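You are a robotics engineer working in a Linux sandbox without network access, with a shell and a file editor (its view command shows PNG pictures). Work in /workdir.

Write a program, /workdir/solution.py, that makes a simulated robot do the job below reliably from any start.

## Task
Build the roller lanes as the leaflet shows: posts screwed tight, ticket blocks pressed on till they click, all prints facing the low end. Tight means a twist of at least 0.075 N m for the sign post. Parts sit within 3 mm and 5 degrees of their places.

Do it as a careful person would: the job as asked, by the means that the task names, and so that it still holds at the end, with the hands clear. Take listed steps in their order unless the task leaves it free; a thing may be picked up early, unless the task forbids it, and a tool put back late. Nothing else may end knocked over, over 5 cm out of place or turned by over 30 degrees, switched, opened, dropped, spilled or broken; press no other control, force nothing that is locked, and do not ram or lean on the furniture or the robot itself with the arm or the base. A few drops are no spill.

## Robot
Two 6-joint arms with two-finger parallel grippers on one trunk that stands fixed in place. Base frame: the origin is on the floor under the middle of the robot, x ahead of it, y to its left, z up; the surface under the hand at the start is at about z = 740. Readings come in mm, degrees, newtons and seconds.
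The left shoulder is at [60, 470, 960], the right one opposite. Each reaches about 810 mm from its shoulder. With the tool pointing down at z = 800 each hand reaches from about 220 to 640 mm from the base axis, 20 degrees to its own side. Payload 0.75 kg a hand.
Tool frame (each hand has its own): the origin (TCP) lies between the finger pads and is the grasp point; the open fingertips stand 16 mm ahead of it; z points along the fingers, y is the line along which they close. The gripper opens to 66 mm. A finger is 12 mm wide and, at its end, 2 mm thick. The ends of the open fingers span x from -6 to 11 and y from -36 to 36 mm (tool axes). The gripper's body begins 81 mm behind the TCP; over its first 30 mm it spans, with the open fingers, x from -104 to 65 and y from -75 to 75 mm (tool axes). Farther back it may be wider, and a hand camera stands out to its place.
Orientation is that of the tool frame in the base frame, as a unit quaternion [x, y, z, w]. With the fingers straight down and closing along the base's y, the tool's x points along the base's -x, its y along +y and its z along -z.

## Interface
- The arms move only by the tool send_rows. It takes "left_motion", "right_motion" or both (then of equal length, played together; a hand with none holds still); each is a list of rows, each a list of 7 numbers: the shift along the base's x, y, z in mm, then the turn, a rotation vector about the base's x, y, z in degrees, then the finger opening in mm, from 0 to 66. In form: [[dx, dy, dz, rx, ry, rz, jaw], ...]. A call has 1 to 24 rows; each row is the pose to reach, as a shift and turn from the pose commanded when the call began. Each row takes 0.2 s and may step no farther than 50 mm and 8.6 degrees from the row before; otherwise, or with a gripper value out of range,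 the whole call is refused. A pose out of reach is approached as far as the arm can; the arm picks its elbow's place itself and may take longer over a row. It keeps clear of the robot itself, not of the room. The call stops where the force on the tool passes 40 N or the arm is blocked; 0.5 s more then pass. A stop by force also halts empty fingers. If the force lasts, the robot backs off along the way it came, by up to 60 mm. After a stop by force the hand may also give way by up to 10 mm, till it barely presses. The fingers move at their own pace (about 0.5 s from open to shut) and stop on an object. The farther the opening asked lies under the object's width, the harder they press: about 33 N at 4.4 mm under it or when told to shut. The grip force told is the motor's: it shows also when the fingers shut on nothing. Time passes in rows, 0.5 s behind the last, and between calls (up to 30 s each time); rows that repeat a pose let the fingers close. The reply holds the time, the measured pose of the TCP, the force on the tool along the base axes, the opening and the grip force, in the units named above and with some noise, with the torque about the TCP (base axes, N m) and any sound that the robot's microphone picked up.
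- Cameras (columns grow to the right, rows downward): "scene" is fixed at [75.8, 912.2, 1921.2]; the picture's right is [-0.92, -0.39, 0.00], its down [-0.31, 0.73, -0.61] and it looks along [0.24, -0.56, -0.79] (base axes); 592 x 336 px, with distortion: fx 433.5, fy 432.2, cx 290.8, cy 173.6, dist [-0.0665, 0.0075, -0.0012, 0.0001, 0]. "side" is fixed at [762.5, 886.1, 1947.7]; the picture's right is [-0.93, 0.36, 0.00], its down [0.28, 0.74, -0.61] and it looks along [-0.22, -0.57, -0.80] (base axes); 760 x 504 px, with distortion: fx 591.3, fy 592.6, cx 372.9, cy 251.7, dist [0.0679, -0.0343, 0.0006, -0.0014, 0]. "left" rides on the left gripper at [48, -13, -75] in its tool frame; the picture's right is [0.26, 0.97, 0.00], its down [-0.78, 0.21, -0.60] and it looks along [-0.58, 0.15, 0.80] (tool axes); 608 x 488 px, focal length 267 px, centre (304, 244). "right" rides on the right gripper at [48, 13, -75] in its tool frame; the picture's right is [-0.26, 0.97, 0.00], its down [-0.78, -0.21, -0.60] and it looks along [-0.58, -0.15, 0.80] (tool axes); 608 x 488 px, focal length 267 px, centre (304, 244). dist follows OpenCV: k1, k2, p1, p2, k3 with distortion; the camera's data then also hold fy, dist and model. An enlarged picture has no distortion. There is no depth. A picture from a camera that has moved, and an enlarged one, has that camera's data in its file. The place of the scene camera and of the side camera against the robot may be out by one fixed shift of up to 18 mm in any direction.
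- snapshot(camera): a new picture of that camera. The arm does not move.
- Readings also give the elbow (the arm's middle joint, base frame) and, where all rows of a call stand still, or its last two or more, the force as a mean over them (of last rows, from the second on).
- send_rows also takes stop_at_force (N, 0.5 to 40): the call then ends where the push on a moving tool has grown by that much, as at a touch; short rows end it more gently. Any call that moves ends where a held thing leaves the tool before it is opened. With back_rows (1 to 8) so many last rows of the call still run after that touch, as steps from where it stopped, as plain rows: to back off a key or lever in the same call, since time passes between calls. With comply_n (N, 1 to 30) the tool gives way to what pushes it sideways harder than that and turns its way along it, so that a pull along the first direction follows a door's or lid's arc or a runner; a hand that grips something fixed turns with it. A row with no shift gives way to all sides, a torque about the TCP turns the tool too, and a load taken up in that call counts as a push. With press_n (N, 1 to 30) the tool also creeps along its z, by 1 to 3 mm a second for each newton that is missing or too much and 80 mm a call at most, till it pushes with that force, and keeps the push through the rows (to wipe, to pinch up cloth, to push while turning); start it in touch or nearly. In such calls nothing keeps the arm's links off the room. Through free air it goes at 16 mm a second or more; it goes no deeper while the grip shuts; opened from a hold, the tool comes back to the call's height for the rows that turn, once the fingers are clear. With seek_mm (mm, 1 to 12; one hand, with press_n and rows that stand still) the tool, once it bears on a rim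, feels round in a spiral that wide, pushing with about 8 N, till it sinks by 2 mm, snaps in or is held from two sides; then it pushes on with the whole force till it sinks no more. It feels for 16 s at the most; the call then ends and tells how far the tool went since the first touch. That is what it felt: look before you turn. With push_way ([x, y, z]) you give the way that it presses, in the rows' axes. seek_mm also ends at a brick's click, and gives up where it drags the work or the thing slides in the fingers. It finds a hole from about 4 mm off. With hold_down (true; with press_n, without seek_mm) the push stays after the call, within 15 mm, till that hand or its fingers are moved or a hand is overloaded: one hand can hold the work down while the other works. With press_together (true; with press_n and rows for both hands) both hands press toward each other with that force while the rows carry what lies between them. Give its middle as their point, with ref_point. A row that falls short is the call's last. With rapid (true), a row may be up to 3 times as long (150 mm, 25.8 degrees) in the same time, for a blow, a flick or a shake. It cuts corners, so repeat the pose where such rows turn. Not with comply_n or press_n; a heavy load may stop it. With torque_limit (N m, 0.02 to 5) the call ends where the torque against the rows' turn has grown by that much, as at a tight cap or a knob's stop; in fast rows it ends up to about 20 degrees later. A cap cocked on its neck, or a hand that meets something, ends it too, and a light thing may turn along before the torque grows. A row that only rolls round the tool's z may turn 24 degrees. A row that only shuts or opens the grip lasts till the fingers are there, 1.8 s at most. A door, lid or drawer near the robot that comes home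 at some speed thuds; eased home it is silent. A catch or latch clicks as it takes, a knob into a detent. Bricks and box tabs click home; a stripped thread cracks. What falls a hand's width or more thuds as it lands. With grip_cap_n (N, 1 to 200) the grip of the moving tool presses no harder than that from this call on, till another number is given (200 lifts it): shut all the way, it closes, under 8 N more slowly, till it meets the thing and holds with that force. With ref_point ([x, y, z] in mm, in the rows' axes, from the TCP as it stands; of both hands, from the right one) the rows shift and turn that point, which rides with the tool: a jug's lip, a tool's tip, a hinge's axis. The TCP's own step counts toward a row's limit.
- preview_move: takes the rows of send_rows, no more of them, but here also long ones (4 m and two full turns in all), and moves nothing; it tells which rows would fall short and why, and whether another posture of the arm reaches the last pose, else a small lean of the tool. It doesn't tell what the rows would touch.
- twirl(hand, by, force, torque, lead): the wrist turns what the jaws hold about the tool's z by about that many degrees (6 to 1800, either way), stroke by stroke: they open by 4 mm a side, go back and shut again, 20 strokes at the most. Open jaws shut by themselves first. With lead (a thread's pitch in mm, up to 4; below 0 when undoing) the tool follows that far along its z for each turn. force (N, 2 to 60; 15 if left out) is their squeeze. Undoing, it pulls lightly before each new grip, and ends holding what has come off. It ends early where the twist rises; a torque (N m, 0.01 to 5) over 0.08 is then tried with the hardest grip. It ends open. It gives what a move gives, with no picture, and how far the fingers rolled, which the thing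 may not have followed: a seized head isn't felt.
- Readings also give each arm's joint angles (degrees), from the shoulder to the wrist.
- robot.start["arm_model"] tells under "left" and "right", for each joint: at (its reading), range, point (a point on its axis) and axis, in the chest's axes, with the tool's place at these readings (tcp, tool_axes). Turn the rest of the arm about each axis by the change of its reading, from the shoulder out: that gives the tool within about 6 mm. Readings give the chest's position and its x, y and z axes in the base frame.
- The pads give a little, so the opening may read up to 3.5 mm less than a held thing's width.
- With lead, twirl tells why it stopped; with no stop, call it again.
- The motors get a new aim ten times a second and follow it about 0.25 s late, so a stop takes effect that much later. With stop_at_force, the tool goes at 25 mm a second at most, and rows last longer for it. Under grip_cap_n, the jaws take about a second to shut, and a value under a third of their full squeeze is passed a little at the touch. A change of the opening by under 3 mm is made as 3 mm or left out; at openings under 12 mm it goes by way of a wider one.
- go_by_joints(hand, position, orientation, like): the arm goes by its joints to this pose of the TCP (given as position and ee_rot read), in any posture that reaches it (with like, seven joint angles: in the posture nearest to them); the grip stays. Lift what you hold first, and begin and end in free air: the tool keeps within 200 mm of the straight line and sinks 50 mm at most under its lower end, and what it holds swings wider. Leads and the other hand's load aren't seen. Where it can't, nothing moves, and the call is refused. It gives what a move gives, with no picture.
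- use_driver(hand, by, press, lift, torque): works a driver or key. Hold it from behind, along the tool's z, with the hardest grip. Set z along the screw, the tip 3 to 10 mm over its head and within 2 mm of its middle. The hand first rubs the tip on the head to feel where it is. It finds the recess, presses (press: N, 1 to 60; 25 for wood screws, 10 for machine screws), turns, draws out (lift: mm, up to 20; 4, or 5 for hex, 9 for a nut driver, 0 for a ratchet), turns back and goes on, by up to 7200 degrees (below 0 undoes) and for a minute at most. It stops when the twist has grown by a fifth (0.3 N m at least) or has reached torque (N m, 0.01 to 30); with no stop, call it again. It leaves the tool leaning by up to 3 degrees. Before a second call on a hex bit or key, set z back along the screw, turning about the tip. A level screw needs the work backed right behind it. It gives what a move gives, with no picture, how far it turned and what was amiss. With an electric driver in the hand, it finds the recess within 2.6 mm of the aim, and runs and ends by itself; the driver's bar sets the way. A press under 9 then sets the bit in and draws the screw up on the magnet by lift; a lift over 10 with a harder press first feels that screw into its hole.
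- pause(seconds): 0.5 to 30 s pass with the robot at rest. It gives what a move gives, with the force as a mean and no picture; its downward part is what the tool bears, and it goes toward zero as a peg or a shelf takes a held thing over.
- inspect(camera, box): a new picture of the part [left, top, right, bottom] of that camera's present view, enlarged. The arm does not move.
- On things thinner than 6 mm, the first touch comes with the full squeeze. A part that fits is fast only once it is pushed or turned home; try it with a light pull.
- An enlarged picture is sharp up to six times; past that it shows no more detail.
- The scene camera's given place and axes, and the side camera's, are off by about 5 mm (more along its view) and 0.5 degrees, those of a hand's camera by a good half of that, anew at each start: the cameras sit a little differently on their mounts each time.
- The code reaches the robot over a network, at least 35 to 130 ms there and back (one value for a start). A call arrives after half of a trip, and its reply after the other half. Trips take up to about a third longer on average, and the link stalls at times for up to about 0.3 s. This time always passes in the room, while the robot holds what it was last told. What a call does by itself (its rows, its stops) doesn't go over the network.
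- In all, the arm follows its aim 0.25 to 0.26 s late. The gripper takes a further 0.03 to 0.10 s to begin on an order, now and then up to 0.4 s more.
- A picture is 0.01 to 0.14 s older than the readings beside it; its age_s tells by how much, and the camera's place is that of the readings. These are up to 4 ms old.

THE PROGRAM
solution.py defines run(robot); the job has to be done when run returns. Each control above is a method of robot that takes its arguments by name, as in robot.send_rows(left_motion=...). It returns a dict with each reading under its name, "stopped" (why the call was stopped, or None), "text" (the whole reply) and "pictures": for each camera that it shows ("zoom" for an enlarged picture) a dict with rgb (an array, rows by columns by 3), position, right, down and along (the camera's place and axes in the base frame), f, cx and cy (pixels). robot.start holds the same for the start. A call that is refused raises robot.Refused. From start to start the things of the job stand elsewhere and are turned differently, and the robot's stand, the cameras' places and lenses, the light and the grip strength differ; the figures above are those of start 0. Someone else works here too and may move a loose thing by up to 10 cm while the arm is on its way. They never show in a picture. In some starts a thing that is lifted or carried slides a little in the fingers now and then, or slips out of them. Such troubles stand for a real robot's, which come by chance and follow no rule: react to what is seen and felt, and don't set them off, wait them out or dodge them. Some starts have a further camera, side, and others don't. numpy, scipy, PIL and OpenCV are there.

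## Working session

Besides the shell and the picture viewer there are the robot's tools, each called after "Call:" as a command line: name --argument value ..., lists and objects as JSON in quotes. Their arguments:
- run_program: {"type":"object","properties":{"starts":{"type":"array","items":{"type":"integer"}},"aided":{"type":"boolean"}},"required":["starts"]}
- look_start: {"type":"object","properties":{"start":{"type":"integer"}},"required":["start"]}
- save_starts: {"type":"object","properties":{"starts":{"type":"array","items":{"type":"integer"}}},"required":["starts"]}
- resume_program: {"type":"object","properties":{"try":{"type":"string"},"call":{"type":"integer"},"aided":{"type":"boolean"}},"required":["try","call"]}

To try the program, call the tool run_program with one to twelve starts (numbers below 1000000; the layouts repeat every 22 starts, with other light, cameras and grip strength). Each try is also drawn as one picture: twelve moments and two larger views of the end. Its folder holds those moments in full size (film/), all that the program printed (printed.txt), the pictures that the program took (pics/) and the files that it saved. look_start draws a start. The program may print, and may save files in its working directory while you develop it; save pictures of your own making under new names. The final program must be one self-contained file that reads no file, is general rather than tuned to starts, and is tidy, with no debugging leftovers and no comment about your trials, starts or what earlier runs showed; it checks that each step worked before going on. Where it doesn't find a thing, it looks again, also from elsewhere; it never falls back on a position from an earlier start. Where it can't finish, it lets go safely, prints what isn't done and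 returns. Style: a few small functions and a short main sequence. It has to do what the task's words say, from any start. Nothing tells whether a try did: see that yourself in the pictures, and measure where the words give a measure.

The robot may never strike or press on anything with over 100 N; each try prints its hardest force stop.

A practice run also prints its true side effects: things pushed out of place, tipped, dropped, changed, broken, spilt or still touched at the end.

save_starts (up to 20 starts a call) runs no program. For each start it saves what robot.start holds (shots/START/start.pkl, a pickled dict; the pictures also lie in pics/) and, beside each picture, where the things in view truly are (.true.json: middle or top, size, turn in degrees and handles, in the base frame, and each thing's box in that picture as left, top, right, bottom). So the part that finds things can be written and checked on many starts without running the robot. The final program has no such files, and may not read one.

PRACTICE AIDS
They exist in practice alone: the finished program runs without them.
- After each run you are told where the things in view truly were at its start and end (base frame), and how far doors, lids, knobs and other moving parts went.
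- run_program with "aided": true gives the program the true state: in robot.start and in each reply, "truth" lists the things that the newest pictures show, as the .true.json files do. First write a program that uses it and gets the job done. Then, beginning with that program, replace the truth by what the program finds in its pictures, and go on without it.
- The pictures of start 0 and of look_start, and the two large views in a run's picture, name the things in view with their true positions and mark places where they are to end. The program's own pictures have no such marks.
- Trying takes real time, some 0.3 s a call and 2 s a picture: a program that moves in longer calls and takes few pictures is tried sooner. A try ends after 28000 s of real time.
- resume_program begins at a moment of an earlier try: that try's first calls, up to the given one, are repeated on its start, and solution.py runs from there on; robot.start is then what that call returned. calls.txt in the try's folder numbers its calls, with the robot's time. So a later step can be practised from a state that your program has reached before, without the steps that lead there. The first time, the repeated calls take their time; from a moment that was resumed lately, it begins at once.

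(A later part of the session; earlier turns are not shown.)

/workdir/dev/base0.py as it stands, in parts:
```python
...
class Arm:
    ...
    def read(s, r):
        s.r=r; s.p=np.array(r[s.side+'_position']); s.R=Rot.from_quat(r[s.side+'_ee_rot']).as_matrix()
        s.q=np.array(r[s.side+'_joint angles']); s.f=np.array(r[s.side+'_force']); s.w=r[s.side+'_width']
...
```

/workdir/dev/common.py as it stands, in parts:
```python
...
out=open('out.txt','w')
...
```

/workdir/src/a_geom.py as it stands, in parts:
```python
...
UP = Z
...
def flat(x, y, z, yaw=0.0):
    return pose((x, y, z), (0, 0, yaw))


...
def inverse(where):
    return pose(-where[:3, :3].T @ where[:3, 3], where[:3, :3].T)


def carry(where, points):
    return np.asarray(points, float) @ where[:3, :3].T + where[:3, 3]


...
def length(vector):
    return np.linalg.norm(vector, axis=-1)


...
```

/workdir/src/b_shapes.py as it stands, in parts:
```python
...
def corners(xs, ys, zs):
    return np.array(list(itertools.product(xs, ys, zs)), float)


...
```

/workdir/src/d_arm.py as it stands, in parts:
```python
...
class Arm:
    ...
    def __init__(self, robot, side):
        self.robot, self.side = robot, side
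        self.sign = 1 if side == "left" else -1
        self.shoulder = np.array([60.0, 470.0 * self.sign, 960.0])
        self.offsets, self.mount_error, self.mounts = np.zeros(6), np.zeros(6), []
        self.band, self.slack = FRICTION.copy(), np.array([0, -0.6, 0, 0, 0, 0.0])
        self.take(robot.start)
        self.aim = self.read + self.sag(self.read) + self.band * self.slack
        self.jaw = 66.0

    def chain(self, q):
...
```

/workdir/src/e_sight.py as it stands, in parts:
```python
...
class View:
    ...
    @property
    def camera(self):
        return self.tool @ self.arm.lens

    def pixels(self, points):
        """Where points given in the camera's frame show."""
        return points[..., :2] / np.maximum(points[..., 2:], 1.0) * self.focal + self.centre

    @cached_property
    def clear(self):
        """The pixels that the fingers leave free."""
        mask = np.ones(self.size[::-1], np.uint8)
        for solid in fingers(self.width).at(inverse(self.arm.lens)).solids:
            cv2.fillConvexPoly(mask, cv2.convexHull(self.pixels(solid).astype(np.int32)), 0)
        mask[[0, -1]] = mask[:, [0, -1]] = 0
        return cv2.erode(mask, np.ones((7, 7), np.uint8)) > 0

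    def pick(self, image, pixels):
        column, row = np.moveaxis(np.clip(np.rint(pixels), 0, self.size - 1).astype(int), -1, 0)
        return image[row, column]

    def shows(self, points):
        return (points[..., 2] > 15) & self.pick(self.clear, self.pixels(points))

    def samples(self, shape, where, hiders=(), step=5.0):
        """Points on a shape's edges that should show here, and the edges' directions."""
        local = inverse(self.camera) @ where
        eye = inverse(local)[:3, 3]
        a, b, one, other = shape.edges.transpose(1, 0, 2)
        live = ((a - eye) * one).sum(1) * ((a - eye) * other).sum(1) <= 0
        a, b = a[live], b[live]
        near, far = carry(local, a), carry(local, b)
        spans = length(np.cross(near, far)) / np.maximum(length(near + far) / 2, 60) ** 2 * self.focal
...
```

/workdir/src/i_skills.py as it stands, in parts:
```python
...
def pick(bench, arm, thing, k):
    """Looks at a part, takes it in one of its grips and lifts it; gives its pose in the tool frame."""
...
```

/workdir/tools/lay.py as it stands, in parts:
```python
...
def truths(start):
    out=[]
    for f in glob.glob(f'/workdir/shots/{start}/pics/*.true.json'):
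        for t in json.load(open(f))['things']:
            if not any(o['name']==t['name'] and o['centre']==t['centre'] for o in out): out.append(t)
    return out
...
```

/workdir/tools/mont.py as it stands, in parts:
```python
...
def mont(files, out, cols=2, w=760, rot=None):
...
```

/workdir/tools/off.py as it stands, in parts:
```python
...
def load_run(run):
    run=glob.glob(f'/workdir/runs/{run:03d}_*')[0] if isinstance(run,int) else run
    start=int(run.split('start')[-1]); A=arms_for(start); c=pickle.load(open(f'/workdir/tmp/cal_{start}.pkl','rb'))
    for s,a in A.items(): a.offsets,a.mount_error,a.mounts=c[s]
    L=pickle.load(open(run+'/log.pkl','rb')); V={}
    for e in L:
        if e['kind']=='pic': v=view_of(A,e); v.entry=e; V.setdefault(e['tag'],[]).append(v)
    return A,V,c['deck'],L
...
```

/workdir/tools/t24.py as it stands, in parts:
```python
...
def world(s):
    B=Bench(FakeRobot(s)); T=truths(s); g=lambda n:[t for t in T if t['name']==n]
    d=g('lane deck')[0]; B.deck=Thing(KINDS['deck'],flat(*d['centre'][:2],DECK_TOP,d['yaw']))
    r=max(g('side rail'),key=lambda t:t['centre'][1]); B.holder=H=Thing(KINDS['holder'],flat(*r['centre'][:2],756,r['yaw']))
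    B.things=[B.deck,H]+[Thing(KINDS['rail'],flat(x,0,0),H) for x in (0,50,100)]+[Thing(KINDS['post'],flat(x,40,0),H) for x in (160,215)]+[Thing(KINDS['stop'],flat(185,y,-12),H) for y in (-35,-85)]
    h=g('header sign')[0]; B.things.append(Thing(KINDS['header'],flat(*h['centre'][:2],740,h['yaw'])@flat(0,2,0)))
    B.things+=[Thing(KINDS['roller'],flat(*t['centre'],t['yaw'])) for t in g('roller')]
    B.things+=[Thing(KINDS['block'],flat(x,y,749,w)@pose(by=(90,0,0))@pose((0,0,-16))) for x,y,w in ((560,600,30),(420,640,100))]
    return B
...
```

```bash
cd /workdir && cat > tools/sv.py <<'EOF'
from lay import *
def survey(s):
    run=glob.glob(f'/workdir/runs/02[01]_start{s}')[0]
    return load_run(run)
def topview(views,z=745,xs=(150,900),ys=(-750,750),k=1.0,med=True):
    gx,gy=np.meshgrid(np.arange(xs[1],xs[0],-k),np.arange(ys[1],ys[0],-k),indexing='ij'); P=np.stack([gx,gy,np.full(gx.shape,z)],-1)
    best=np.zeros(gx.shape); out=np.zeros(gx.shape+(3,),np.uint8)
    for v in views:
        c=carry(inverse(v.camera),P); ok=v.shows(c); im=cv2.remap(v.rgb,v.pixels(c).astype(np.float32),None,cv2.INTER_LINEAR)
        w=ok*(v.camera[2,3]-z)/length(c)**3; m=w>best; out[m]=im[m]; best=np.maximum(best,w)
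    return out
if __name__=='__main__':
    s=int(sys.argv[1]); A,V,deck,L=survey(s)
    mont([v.rgb[:,:,::-1] for v in V['survey']],'/workdir/tmp/m.png',4,340)
    cv2.imwrite('/workdir/tmp/m2.png',topview(V['survey'],k=1.2)[:,:,::-1])
EOF
cd tools && python3 sv.py 0
```

```text
(no output)
```

View /workdir/tmp/m.png

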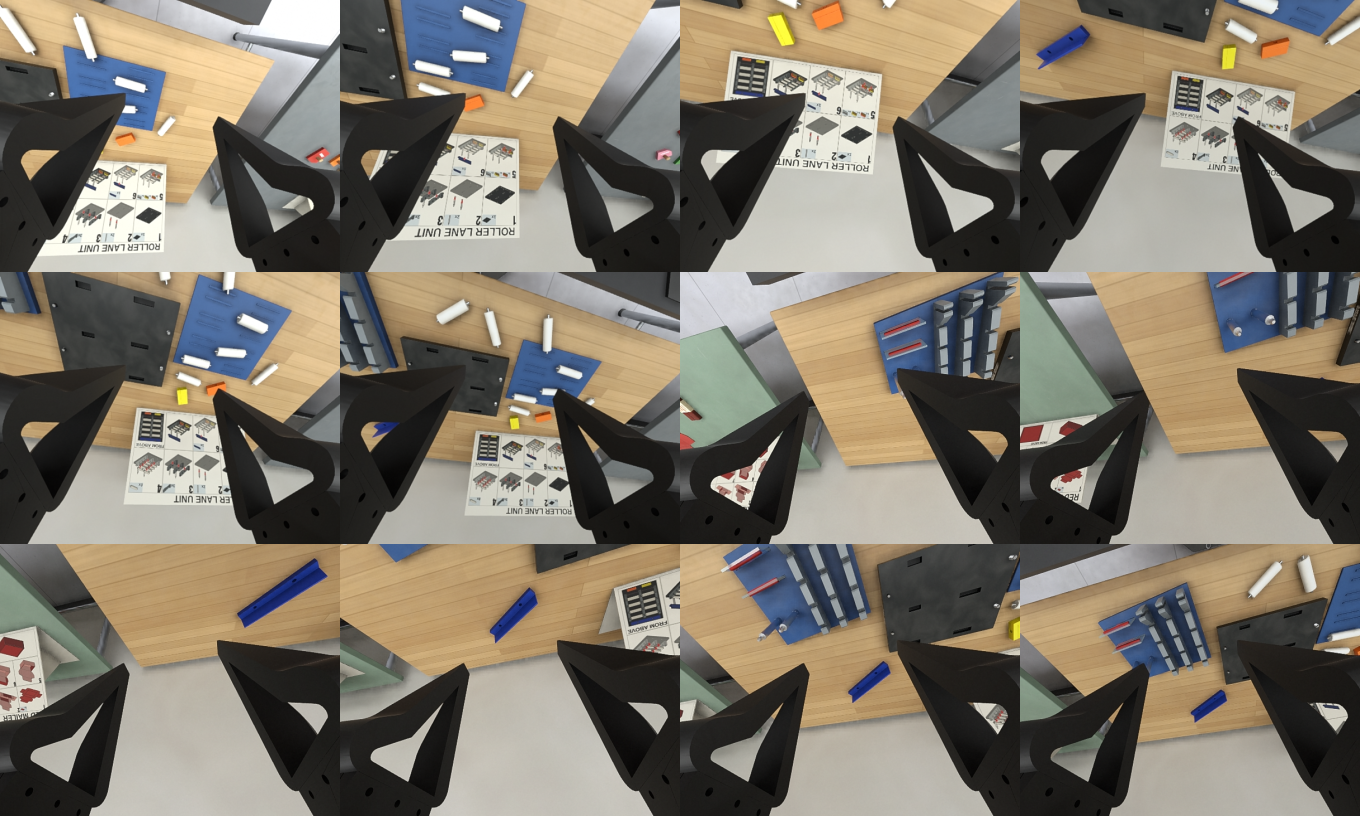

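View /workdir/tmp/m2.png

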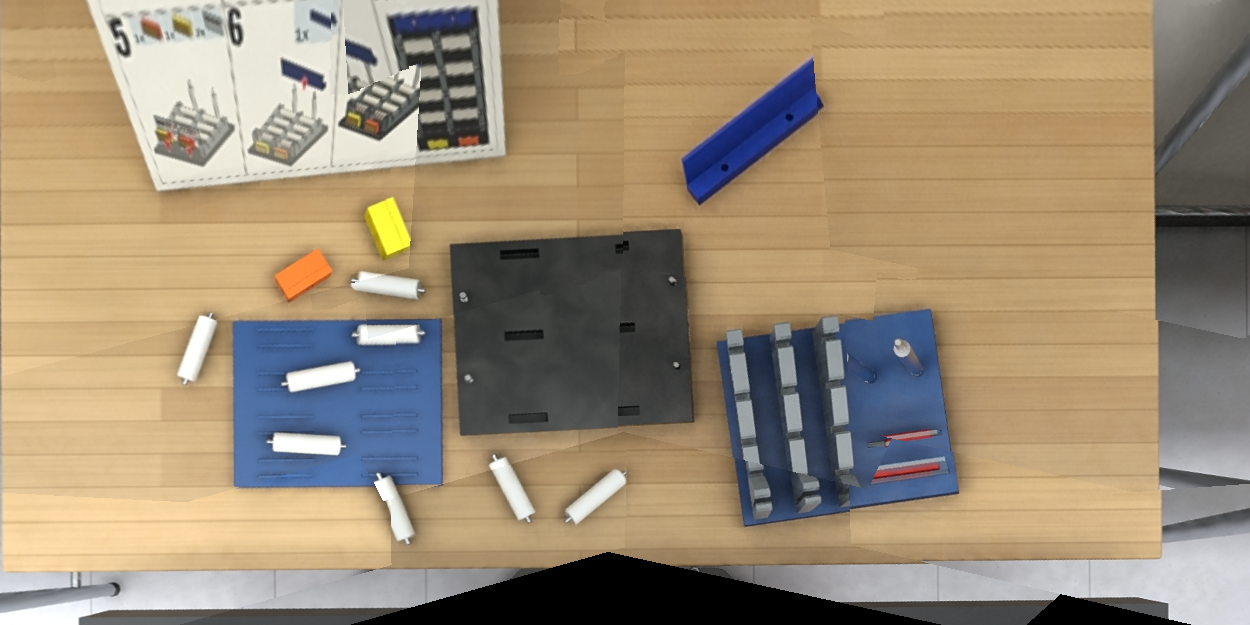

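```bash
cd /workdir/tools && cat > t30.py <<'EOF'
from sv import *
ims=[]
for s in range(20):
    A,V,deck,L=survey(s); im=topview(V['survey'],k=3.2,ys=(-800,800))[:,:,::-1].copy(); cv2.putText(im,str(s),(4,20),0,.7,(0,0,255),2); ims.append(im)
mont(ims[:12],'/workdir/tmp/m.png',3,500); mont(ims[12:],'/workdir/tmp/m2.png',3,500)
EOF
python3 t30.py
```

```text
(no output)
```

View /workdir/tmp/m.png

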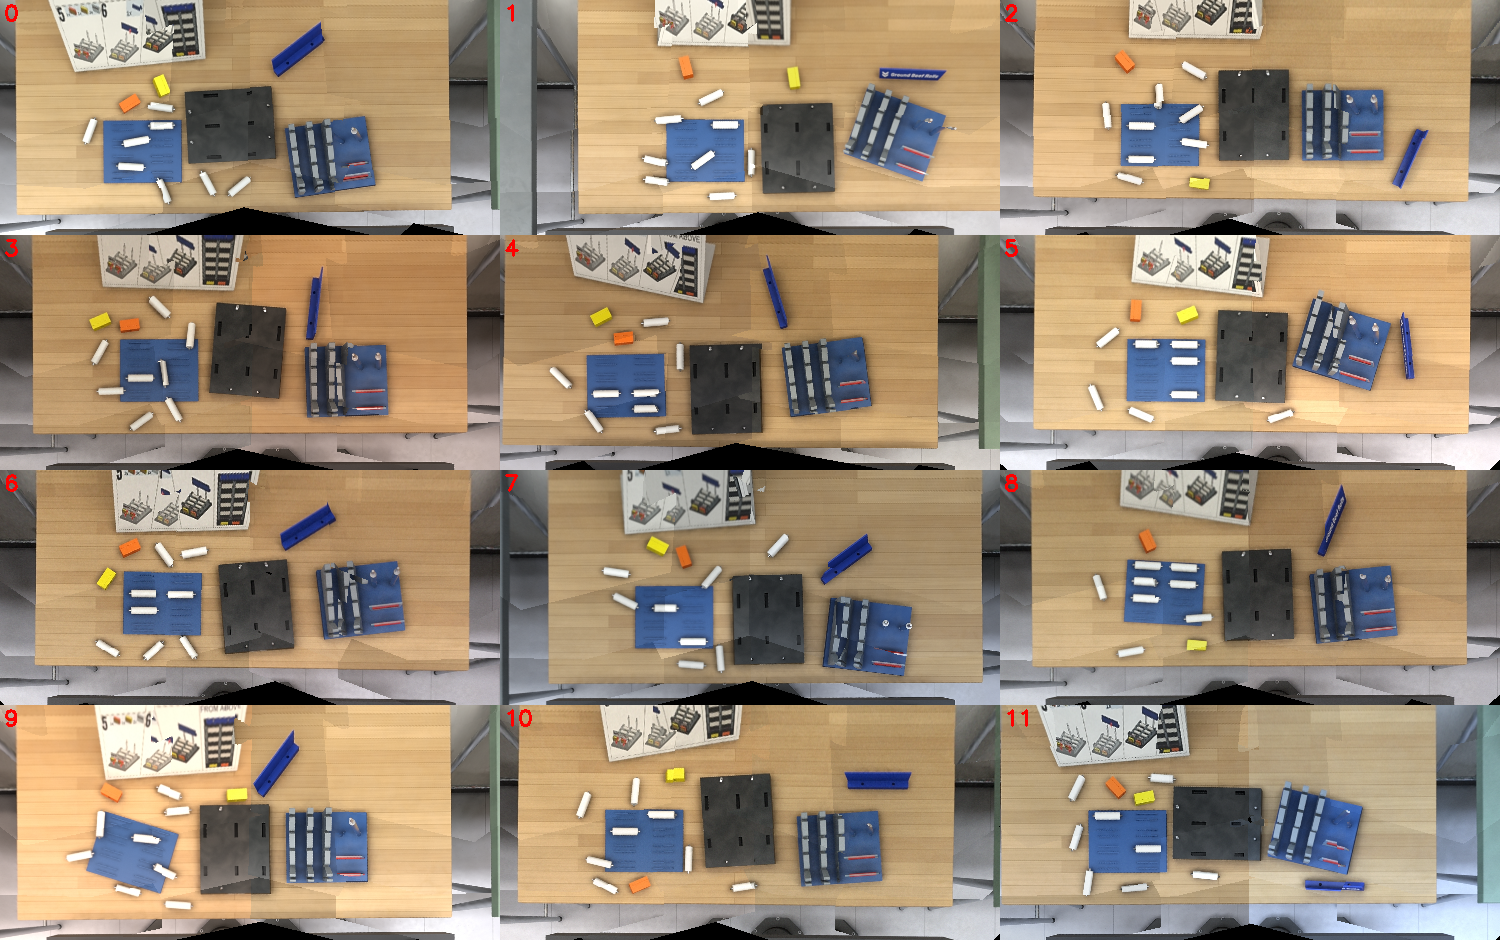

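View /workdir/tmp/m2.png

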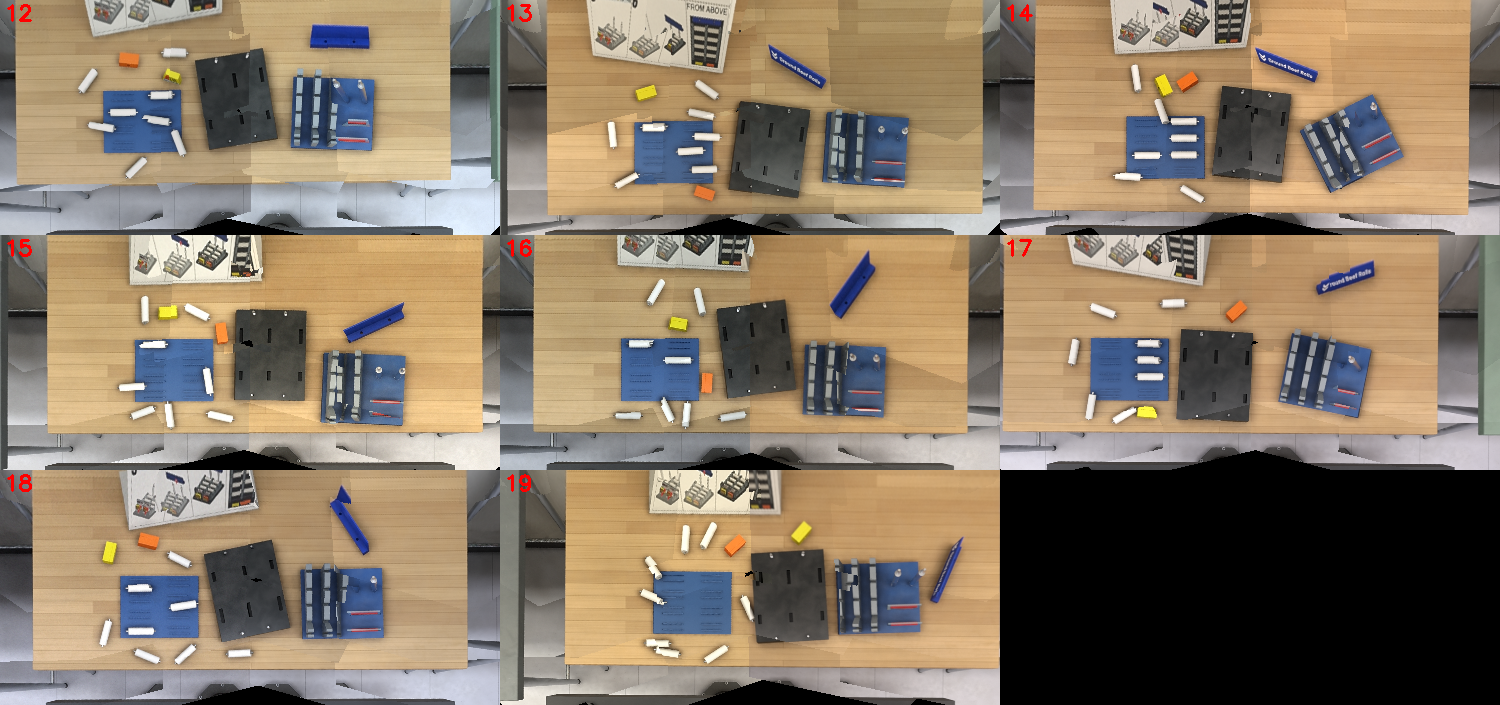

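```bash
cd /workdir/tools && cat > t31.py <<'EOF'
from sv import *
pts={k:[] for k in ('wood','roller','deck','header','holder','rail','red','all')}
for s in range(20):
    A,V,deck,L=survey(s); T=truths(s); g=lambda n:[t for t in T if t['name']==n]
    r=max(g('side rail'),key=lambda t:t['centre'][1]); H=flat(*r['centre'][:2],756,r['yaw']); h=g('header sign')[0]
    for v in V['survey']:
        lg=np.log(v.smooth+4); c=inverse(v.camera)
        P=carry(c,corners(np.arange(300,850,6),np.arange(-600,600,6),[740])); P=P[v.shows(P)]; col=v.pick(lg,v.pixels(P))
        warm=(col[:,0]-col[:,2]>.25); wood=np.median(col[warm],0); pts['wood'].append(wood)
        f=lambda x:np.c_[x[:,0]-x[:,1],x[:,2]-x[:,1],x[:,1]]
        pts['all'].append(f(col-wood)[::3])
        for k,Q in dict(roller=[t['centre'] for t in g('roller')],deck=carry(deck,corners((-50,50),(-90,0,90),[0])),header=carry(flat(*h['centre'][:2],740,h['yaw']),[(-75,0,10),(0,0,10),(75,0,10)]),holder=carry(H,[(135,0,0),(135,-60,0),(190,90,0)]),rail=carry(H,[(50,12,38),(0,12,38)]),red=carry(H,[(185,-35,32),(185,-85,32)])).items():
            P=carry(c,Q); P=P[v.shows(P)]
            if len(P): pts[k].append(f(v.pick(lg,v.pixels(P))-wood))
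w=np.array(pts.pop('wood')); print('wood',np.percentile(np.c_[w[:,0]-w[:,1],w[:,2]-w[:,1],np.exp(w[:,1])],[0,5,50,95,100],axis=0).T)
im=np.full((2,600,650,3),255,np.uint8); cols=dict(all=(150,150,150),roller=(0,160,0),deck=(0,0,0),header=(255,0,0),holder=(255,200,0),rail=(200,0,200),red=(0,0,255))
for k,col in cols.items():
    p=np.vstack(pts[k]); print(k,np.percentile(p,[5,25,50,75,95],axis=0).T.round(2).tolist())
    for a,b,l in p[::1 if k!='all' else 2]:
        cv2.circle(im[0],(int(325+a*220),int(400-b*150)),0 if k=='all' else 1,col,-1); cv2.circle(im[1],(int(325+b*130),int(150-l*160)),0 if k=='all' else 1,col,-1)
for t in np.arange(-3,3,.5):
    cv2.putText(im[0],'%.1f'%t,(int(325+t*220),595),0,.4,0); cv2.putText(im[0],'%.1f'%t,(0,int(400-t*150)),0,.4,0)
    cv2.putText(im[1],'%.1f'%t,(int(325+t*130),595),0,.4,0); cv2.putText(im[1],'%.1f'%t,(0,int(150-t*160)),0,.4,0)
cv2.imwrite('/workdir/tmp/m.png',np.hstack(im))
EOF
python3 t31.py
```

```text
wood [[  0.09   0.15   0.2    0.25   0.31]
 [ -0.44  -0.42  -0.35  -0.28  -0.21]
 [124.85 135.15 158.63 188.43 199.05]]
all [[-0.54, -0.19, -0.02, 0.0, 0.02], [-0.03, -0.0, 0.03, 0.3, 0.74], [-0.99, -0.4, -0.03, 0.05, 0.26]]
roller [[-0.23, -0.2, -0.19, -0.18, -0.15], [0.27, 0.3, 0.32, 0.33, 0.36], [0.26, 0.37, 0.42, 0.47, 0.53]]
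deck [[-0.23, -0.22, -0.21, -0.2, -0.18], [0.28, 0.3, 0.31, 0.32, 0.34], [-0.98, -0.93, -0.89, -0.84, -0.69]]
header [[-0.78, -0.68, -0.55, -0.34, -0.2], [0.45, 1.01, 1.2, 1.26, 1.32], [-1.23, -1.12, -1.01, -0.86, -0.01]]
holder [[-0.61, -0.56, -0.49, -0.42, -0.25], [0.39, 0.68, 0.72, 0.76, 0.79], [-0.73, -0.65, -0.56, -0.5, -0.17]]
rail [[-0.26, -0.25, -0.24, -0.23, -0.22], [0.34, 0.35, 0.36, 0.37, 0.38], [-0.04, 0.03, 0.06, 0.09, 0.13]]
red [[-0.42, -0.09, 0.12, 0.44, 0.73], [0.31, 0.35, 0.39, 0.46, 0.67], [-0.99, -0.74, -0.48, -0.22, -0.01]]
```

View /workdir/tmp/m.png

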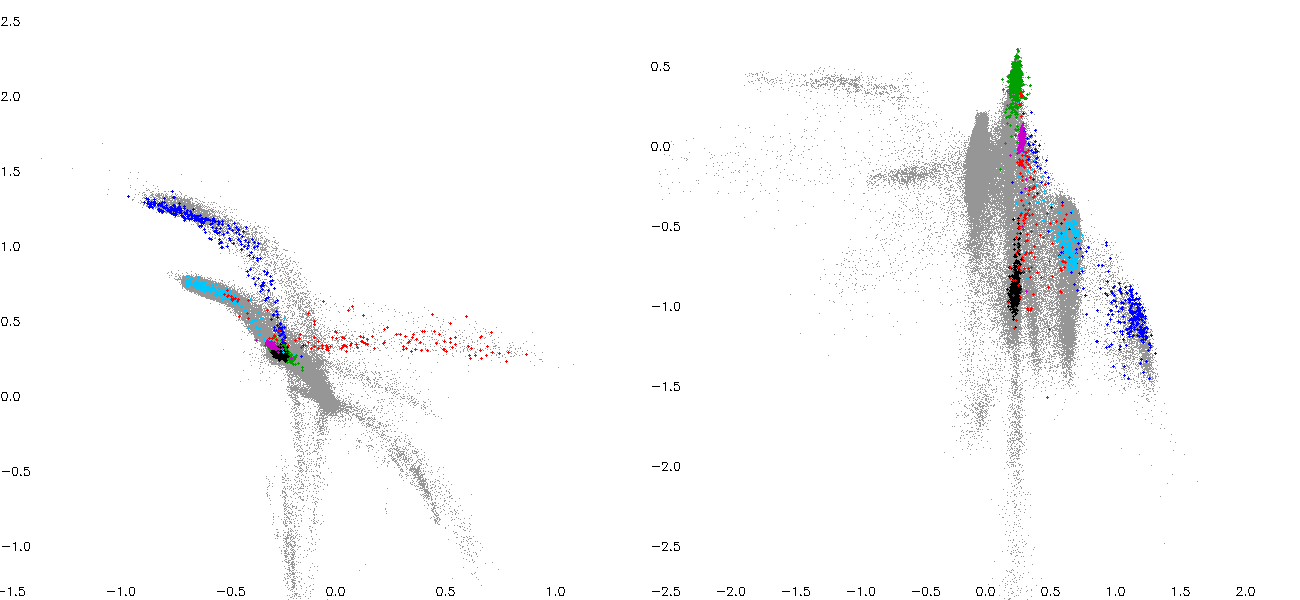

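```bash
cd /workdir && python3 - <<'EOF'
import re
p='src/e_sight.py'; s=open(p).read()
s=s.replace('''    @cached_property
    def slopes(self):''','''    @cached_property
    def colours(self):
        """Masks of the colours of the job, with the table's wood for a white balance."""
        logs = np.log(self.smooth + 4)
        red, blue = logs[..., 0] - logs[..., 1], logs[..., 2] - logs[..., 1]
        wooden = (abs(red - 0.2) < 0.15) & (abs(blue + 0.35) < 0.18) & (logs[..., 1] > 4.3)
        if wooden.mean() > 0.08:
            self.arm.wood = [np.median(x[wooden]) for x in (red, blue, logs[..., 1])]
        red, blue, light = red - self.arm.wood[0] + 0.2, blue - self.arm.wood[1] - 0.32, logs[..., 1] - self.arm.wood[2]
        plain = (abs(red + 0.02) < 0.12) & (abs(blue) < 0.13)
        return dict(wood=(abs(red - 0.2) < 0.12) & (abs(blue + 0.34) < 0.17), white=plain & (light > 0.1),
                    grey=plain & (abs(light + 0.25) < 0.5), dark=plain & (light < -0.5), blue=abs(blue - 0.4) < 0.2,
                    navy=blue > 0.62, yellow=(blue < -0.7) & (red < 0.2), orange=(blue < -0.5) & (red > 0.36),
                    red=(blue > -0.2) & (red > 0.3))

    @cached_property
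    def slopes(self):''')
open(p,'w').write(s)
p='src/d_arm.py'; s=open(p).read()
s=s.replace("        self.jaw = 66.0\n","        self.jaw, self.wood = 66.0, (0.2, -0.35, 5.07)\n")
open(p,'w').write(s)
EOF
cat > tools/t32.py <<'EOF'
from sv import *
CORNER, CELL, SIZE = np.array([100.0, -850.0]), 2.0, np.array([425, 850])
GRID=np.stack([*np.meshgrid(*(CORNER[k]+CELL*np.arange(SIZE[k]) for k in (0,1))),np.zeros(SIZE[::-1])],-1)
def mosaic(views,colours,z):
    total,weight=0,1e-16
    for view in views:
        seen=carry(inverse(view.camera),GRID+z*UP); w=view.shows(seen)/length(seen)**4; at=view.pixels(seen)
        total=total+w*np.array([view.pick(view.colours[c],at) for c in colours]); weight=weight+w
    return total/weight
PAL=dict(wood=(110,160,200),white=(255,255,255),grey=(140,140,140),dark=(50,50,50),blue=(200,120,40),navy=(160,0,40),yellow=(0,255,255),orange=(0,110,255),red=(0,0,255))
if __name__=='__main__':
  ims=[]
  for s in map(int,sys.argv[1:]):
    A,V,deck,L=survey(s); t=time.time(); M=mosaic(V['survey'],PAL,752); print(time.time()-t)
    im=np.einsum('kij,kc->ijc',M,np.array(list(PAL.values()),float)).clip(0,255).astype(np.uint8); ims.append(im.transpose(1,0,2)[::-1,::-1].copy())
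  mont(ims,'/workdir/tmp/m.png',2,700)
EOF
cd tools && python3 t32.py 0 3 7 9 16 19
```

```text
1.0168590545654297
0.8771078586578369
0.8264265060424805
0.8552100658416748
0.8871519565582275
0.9065420627593994
```

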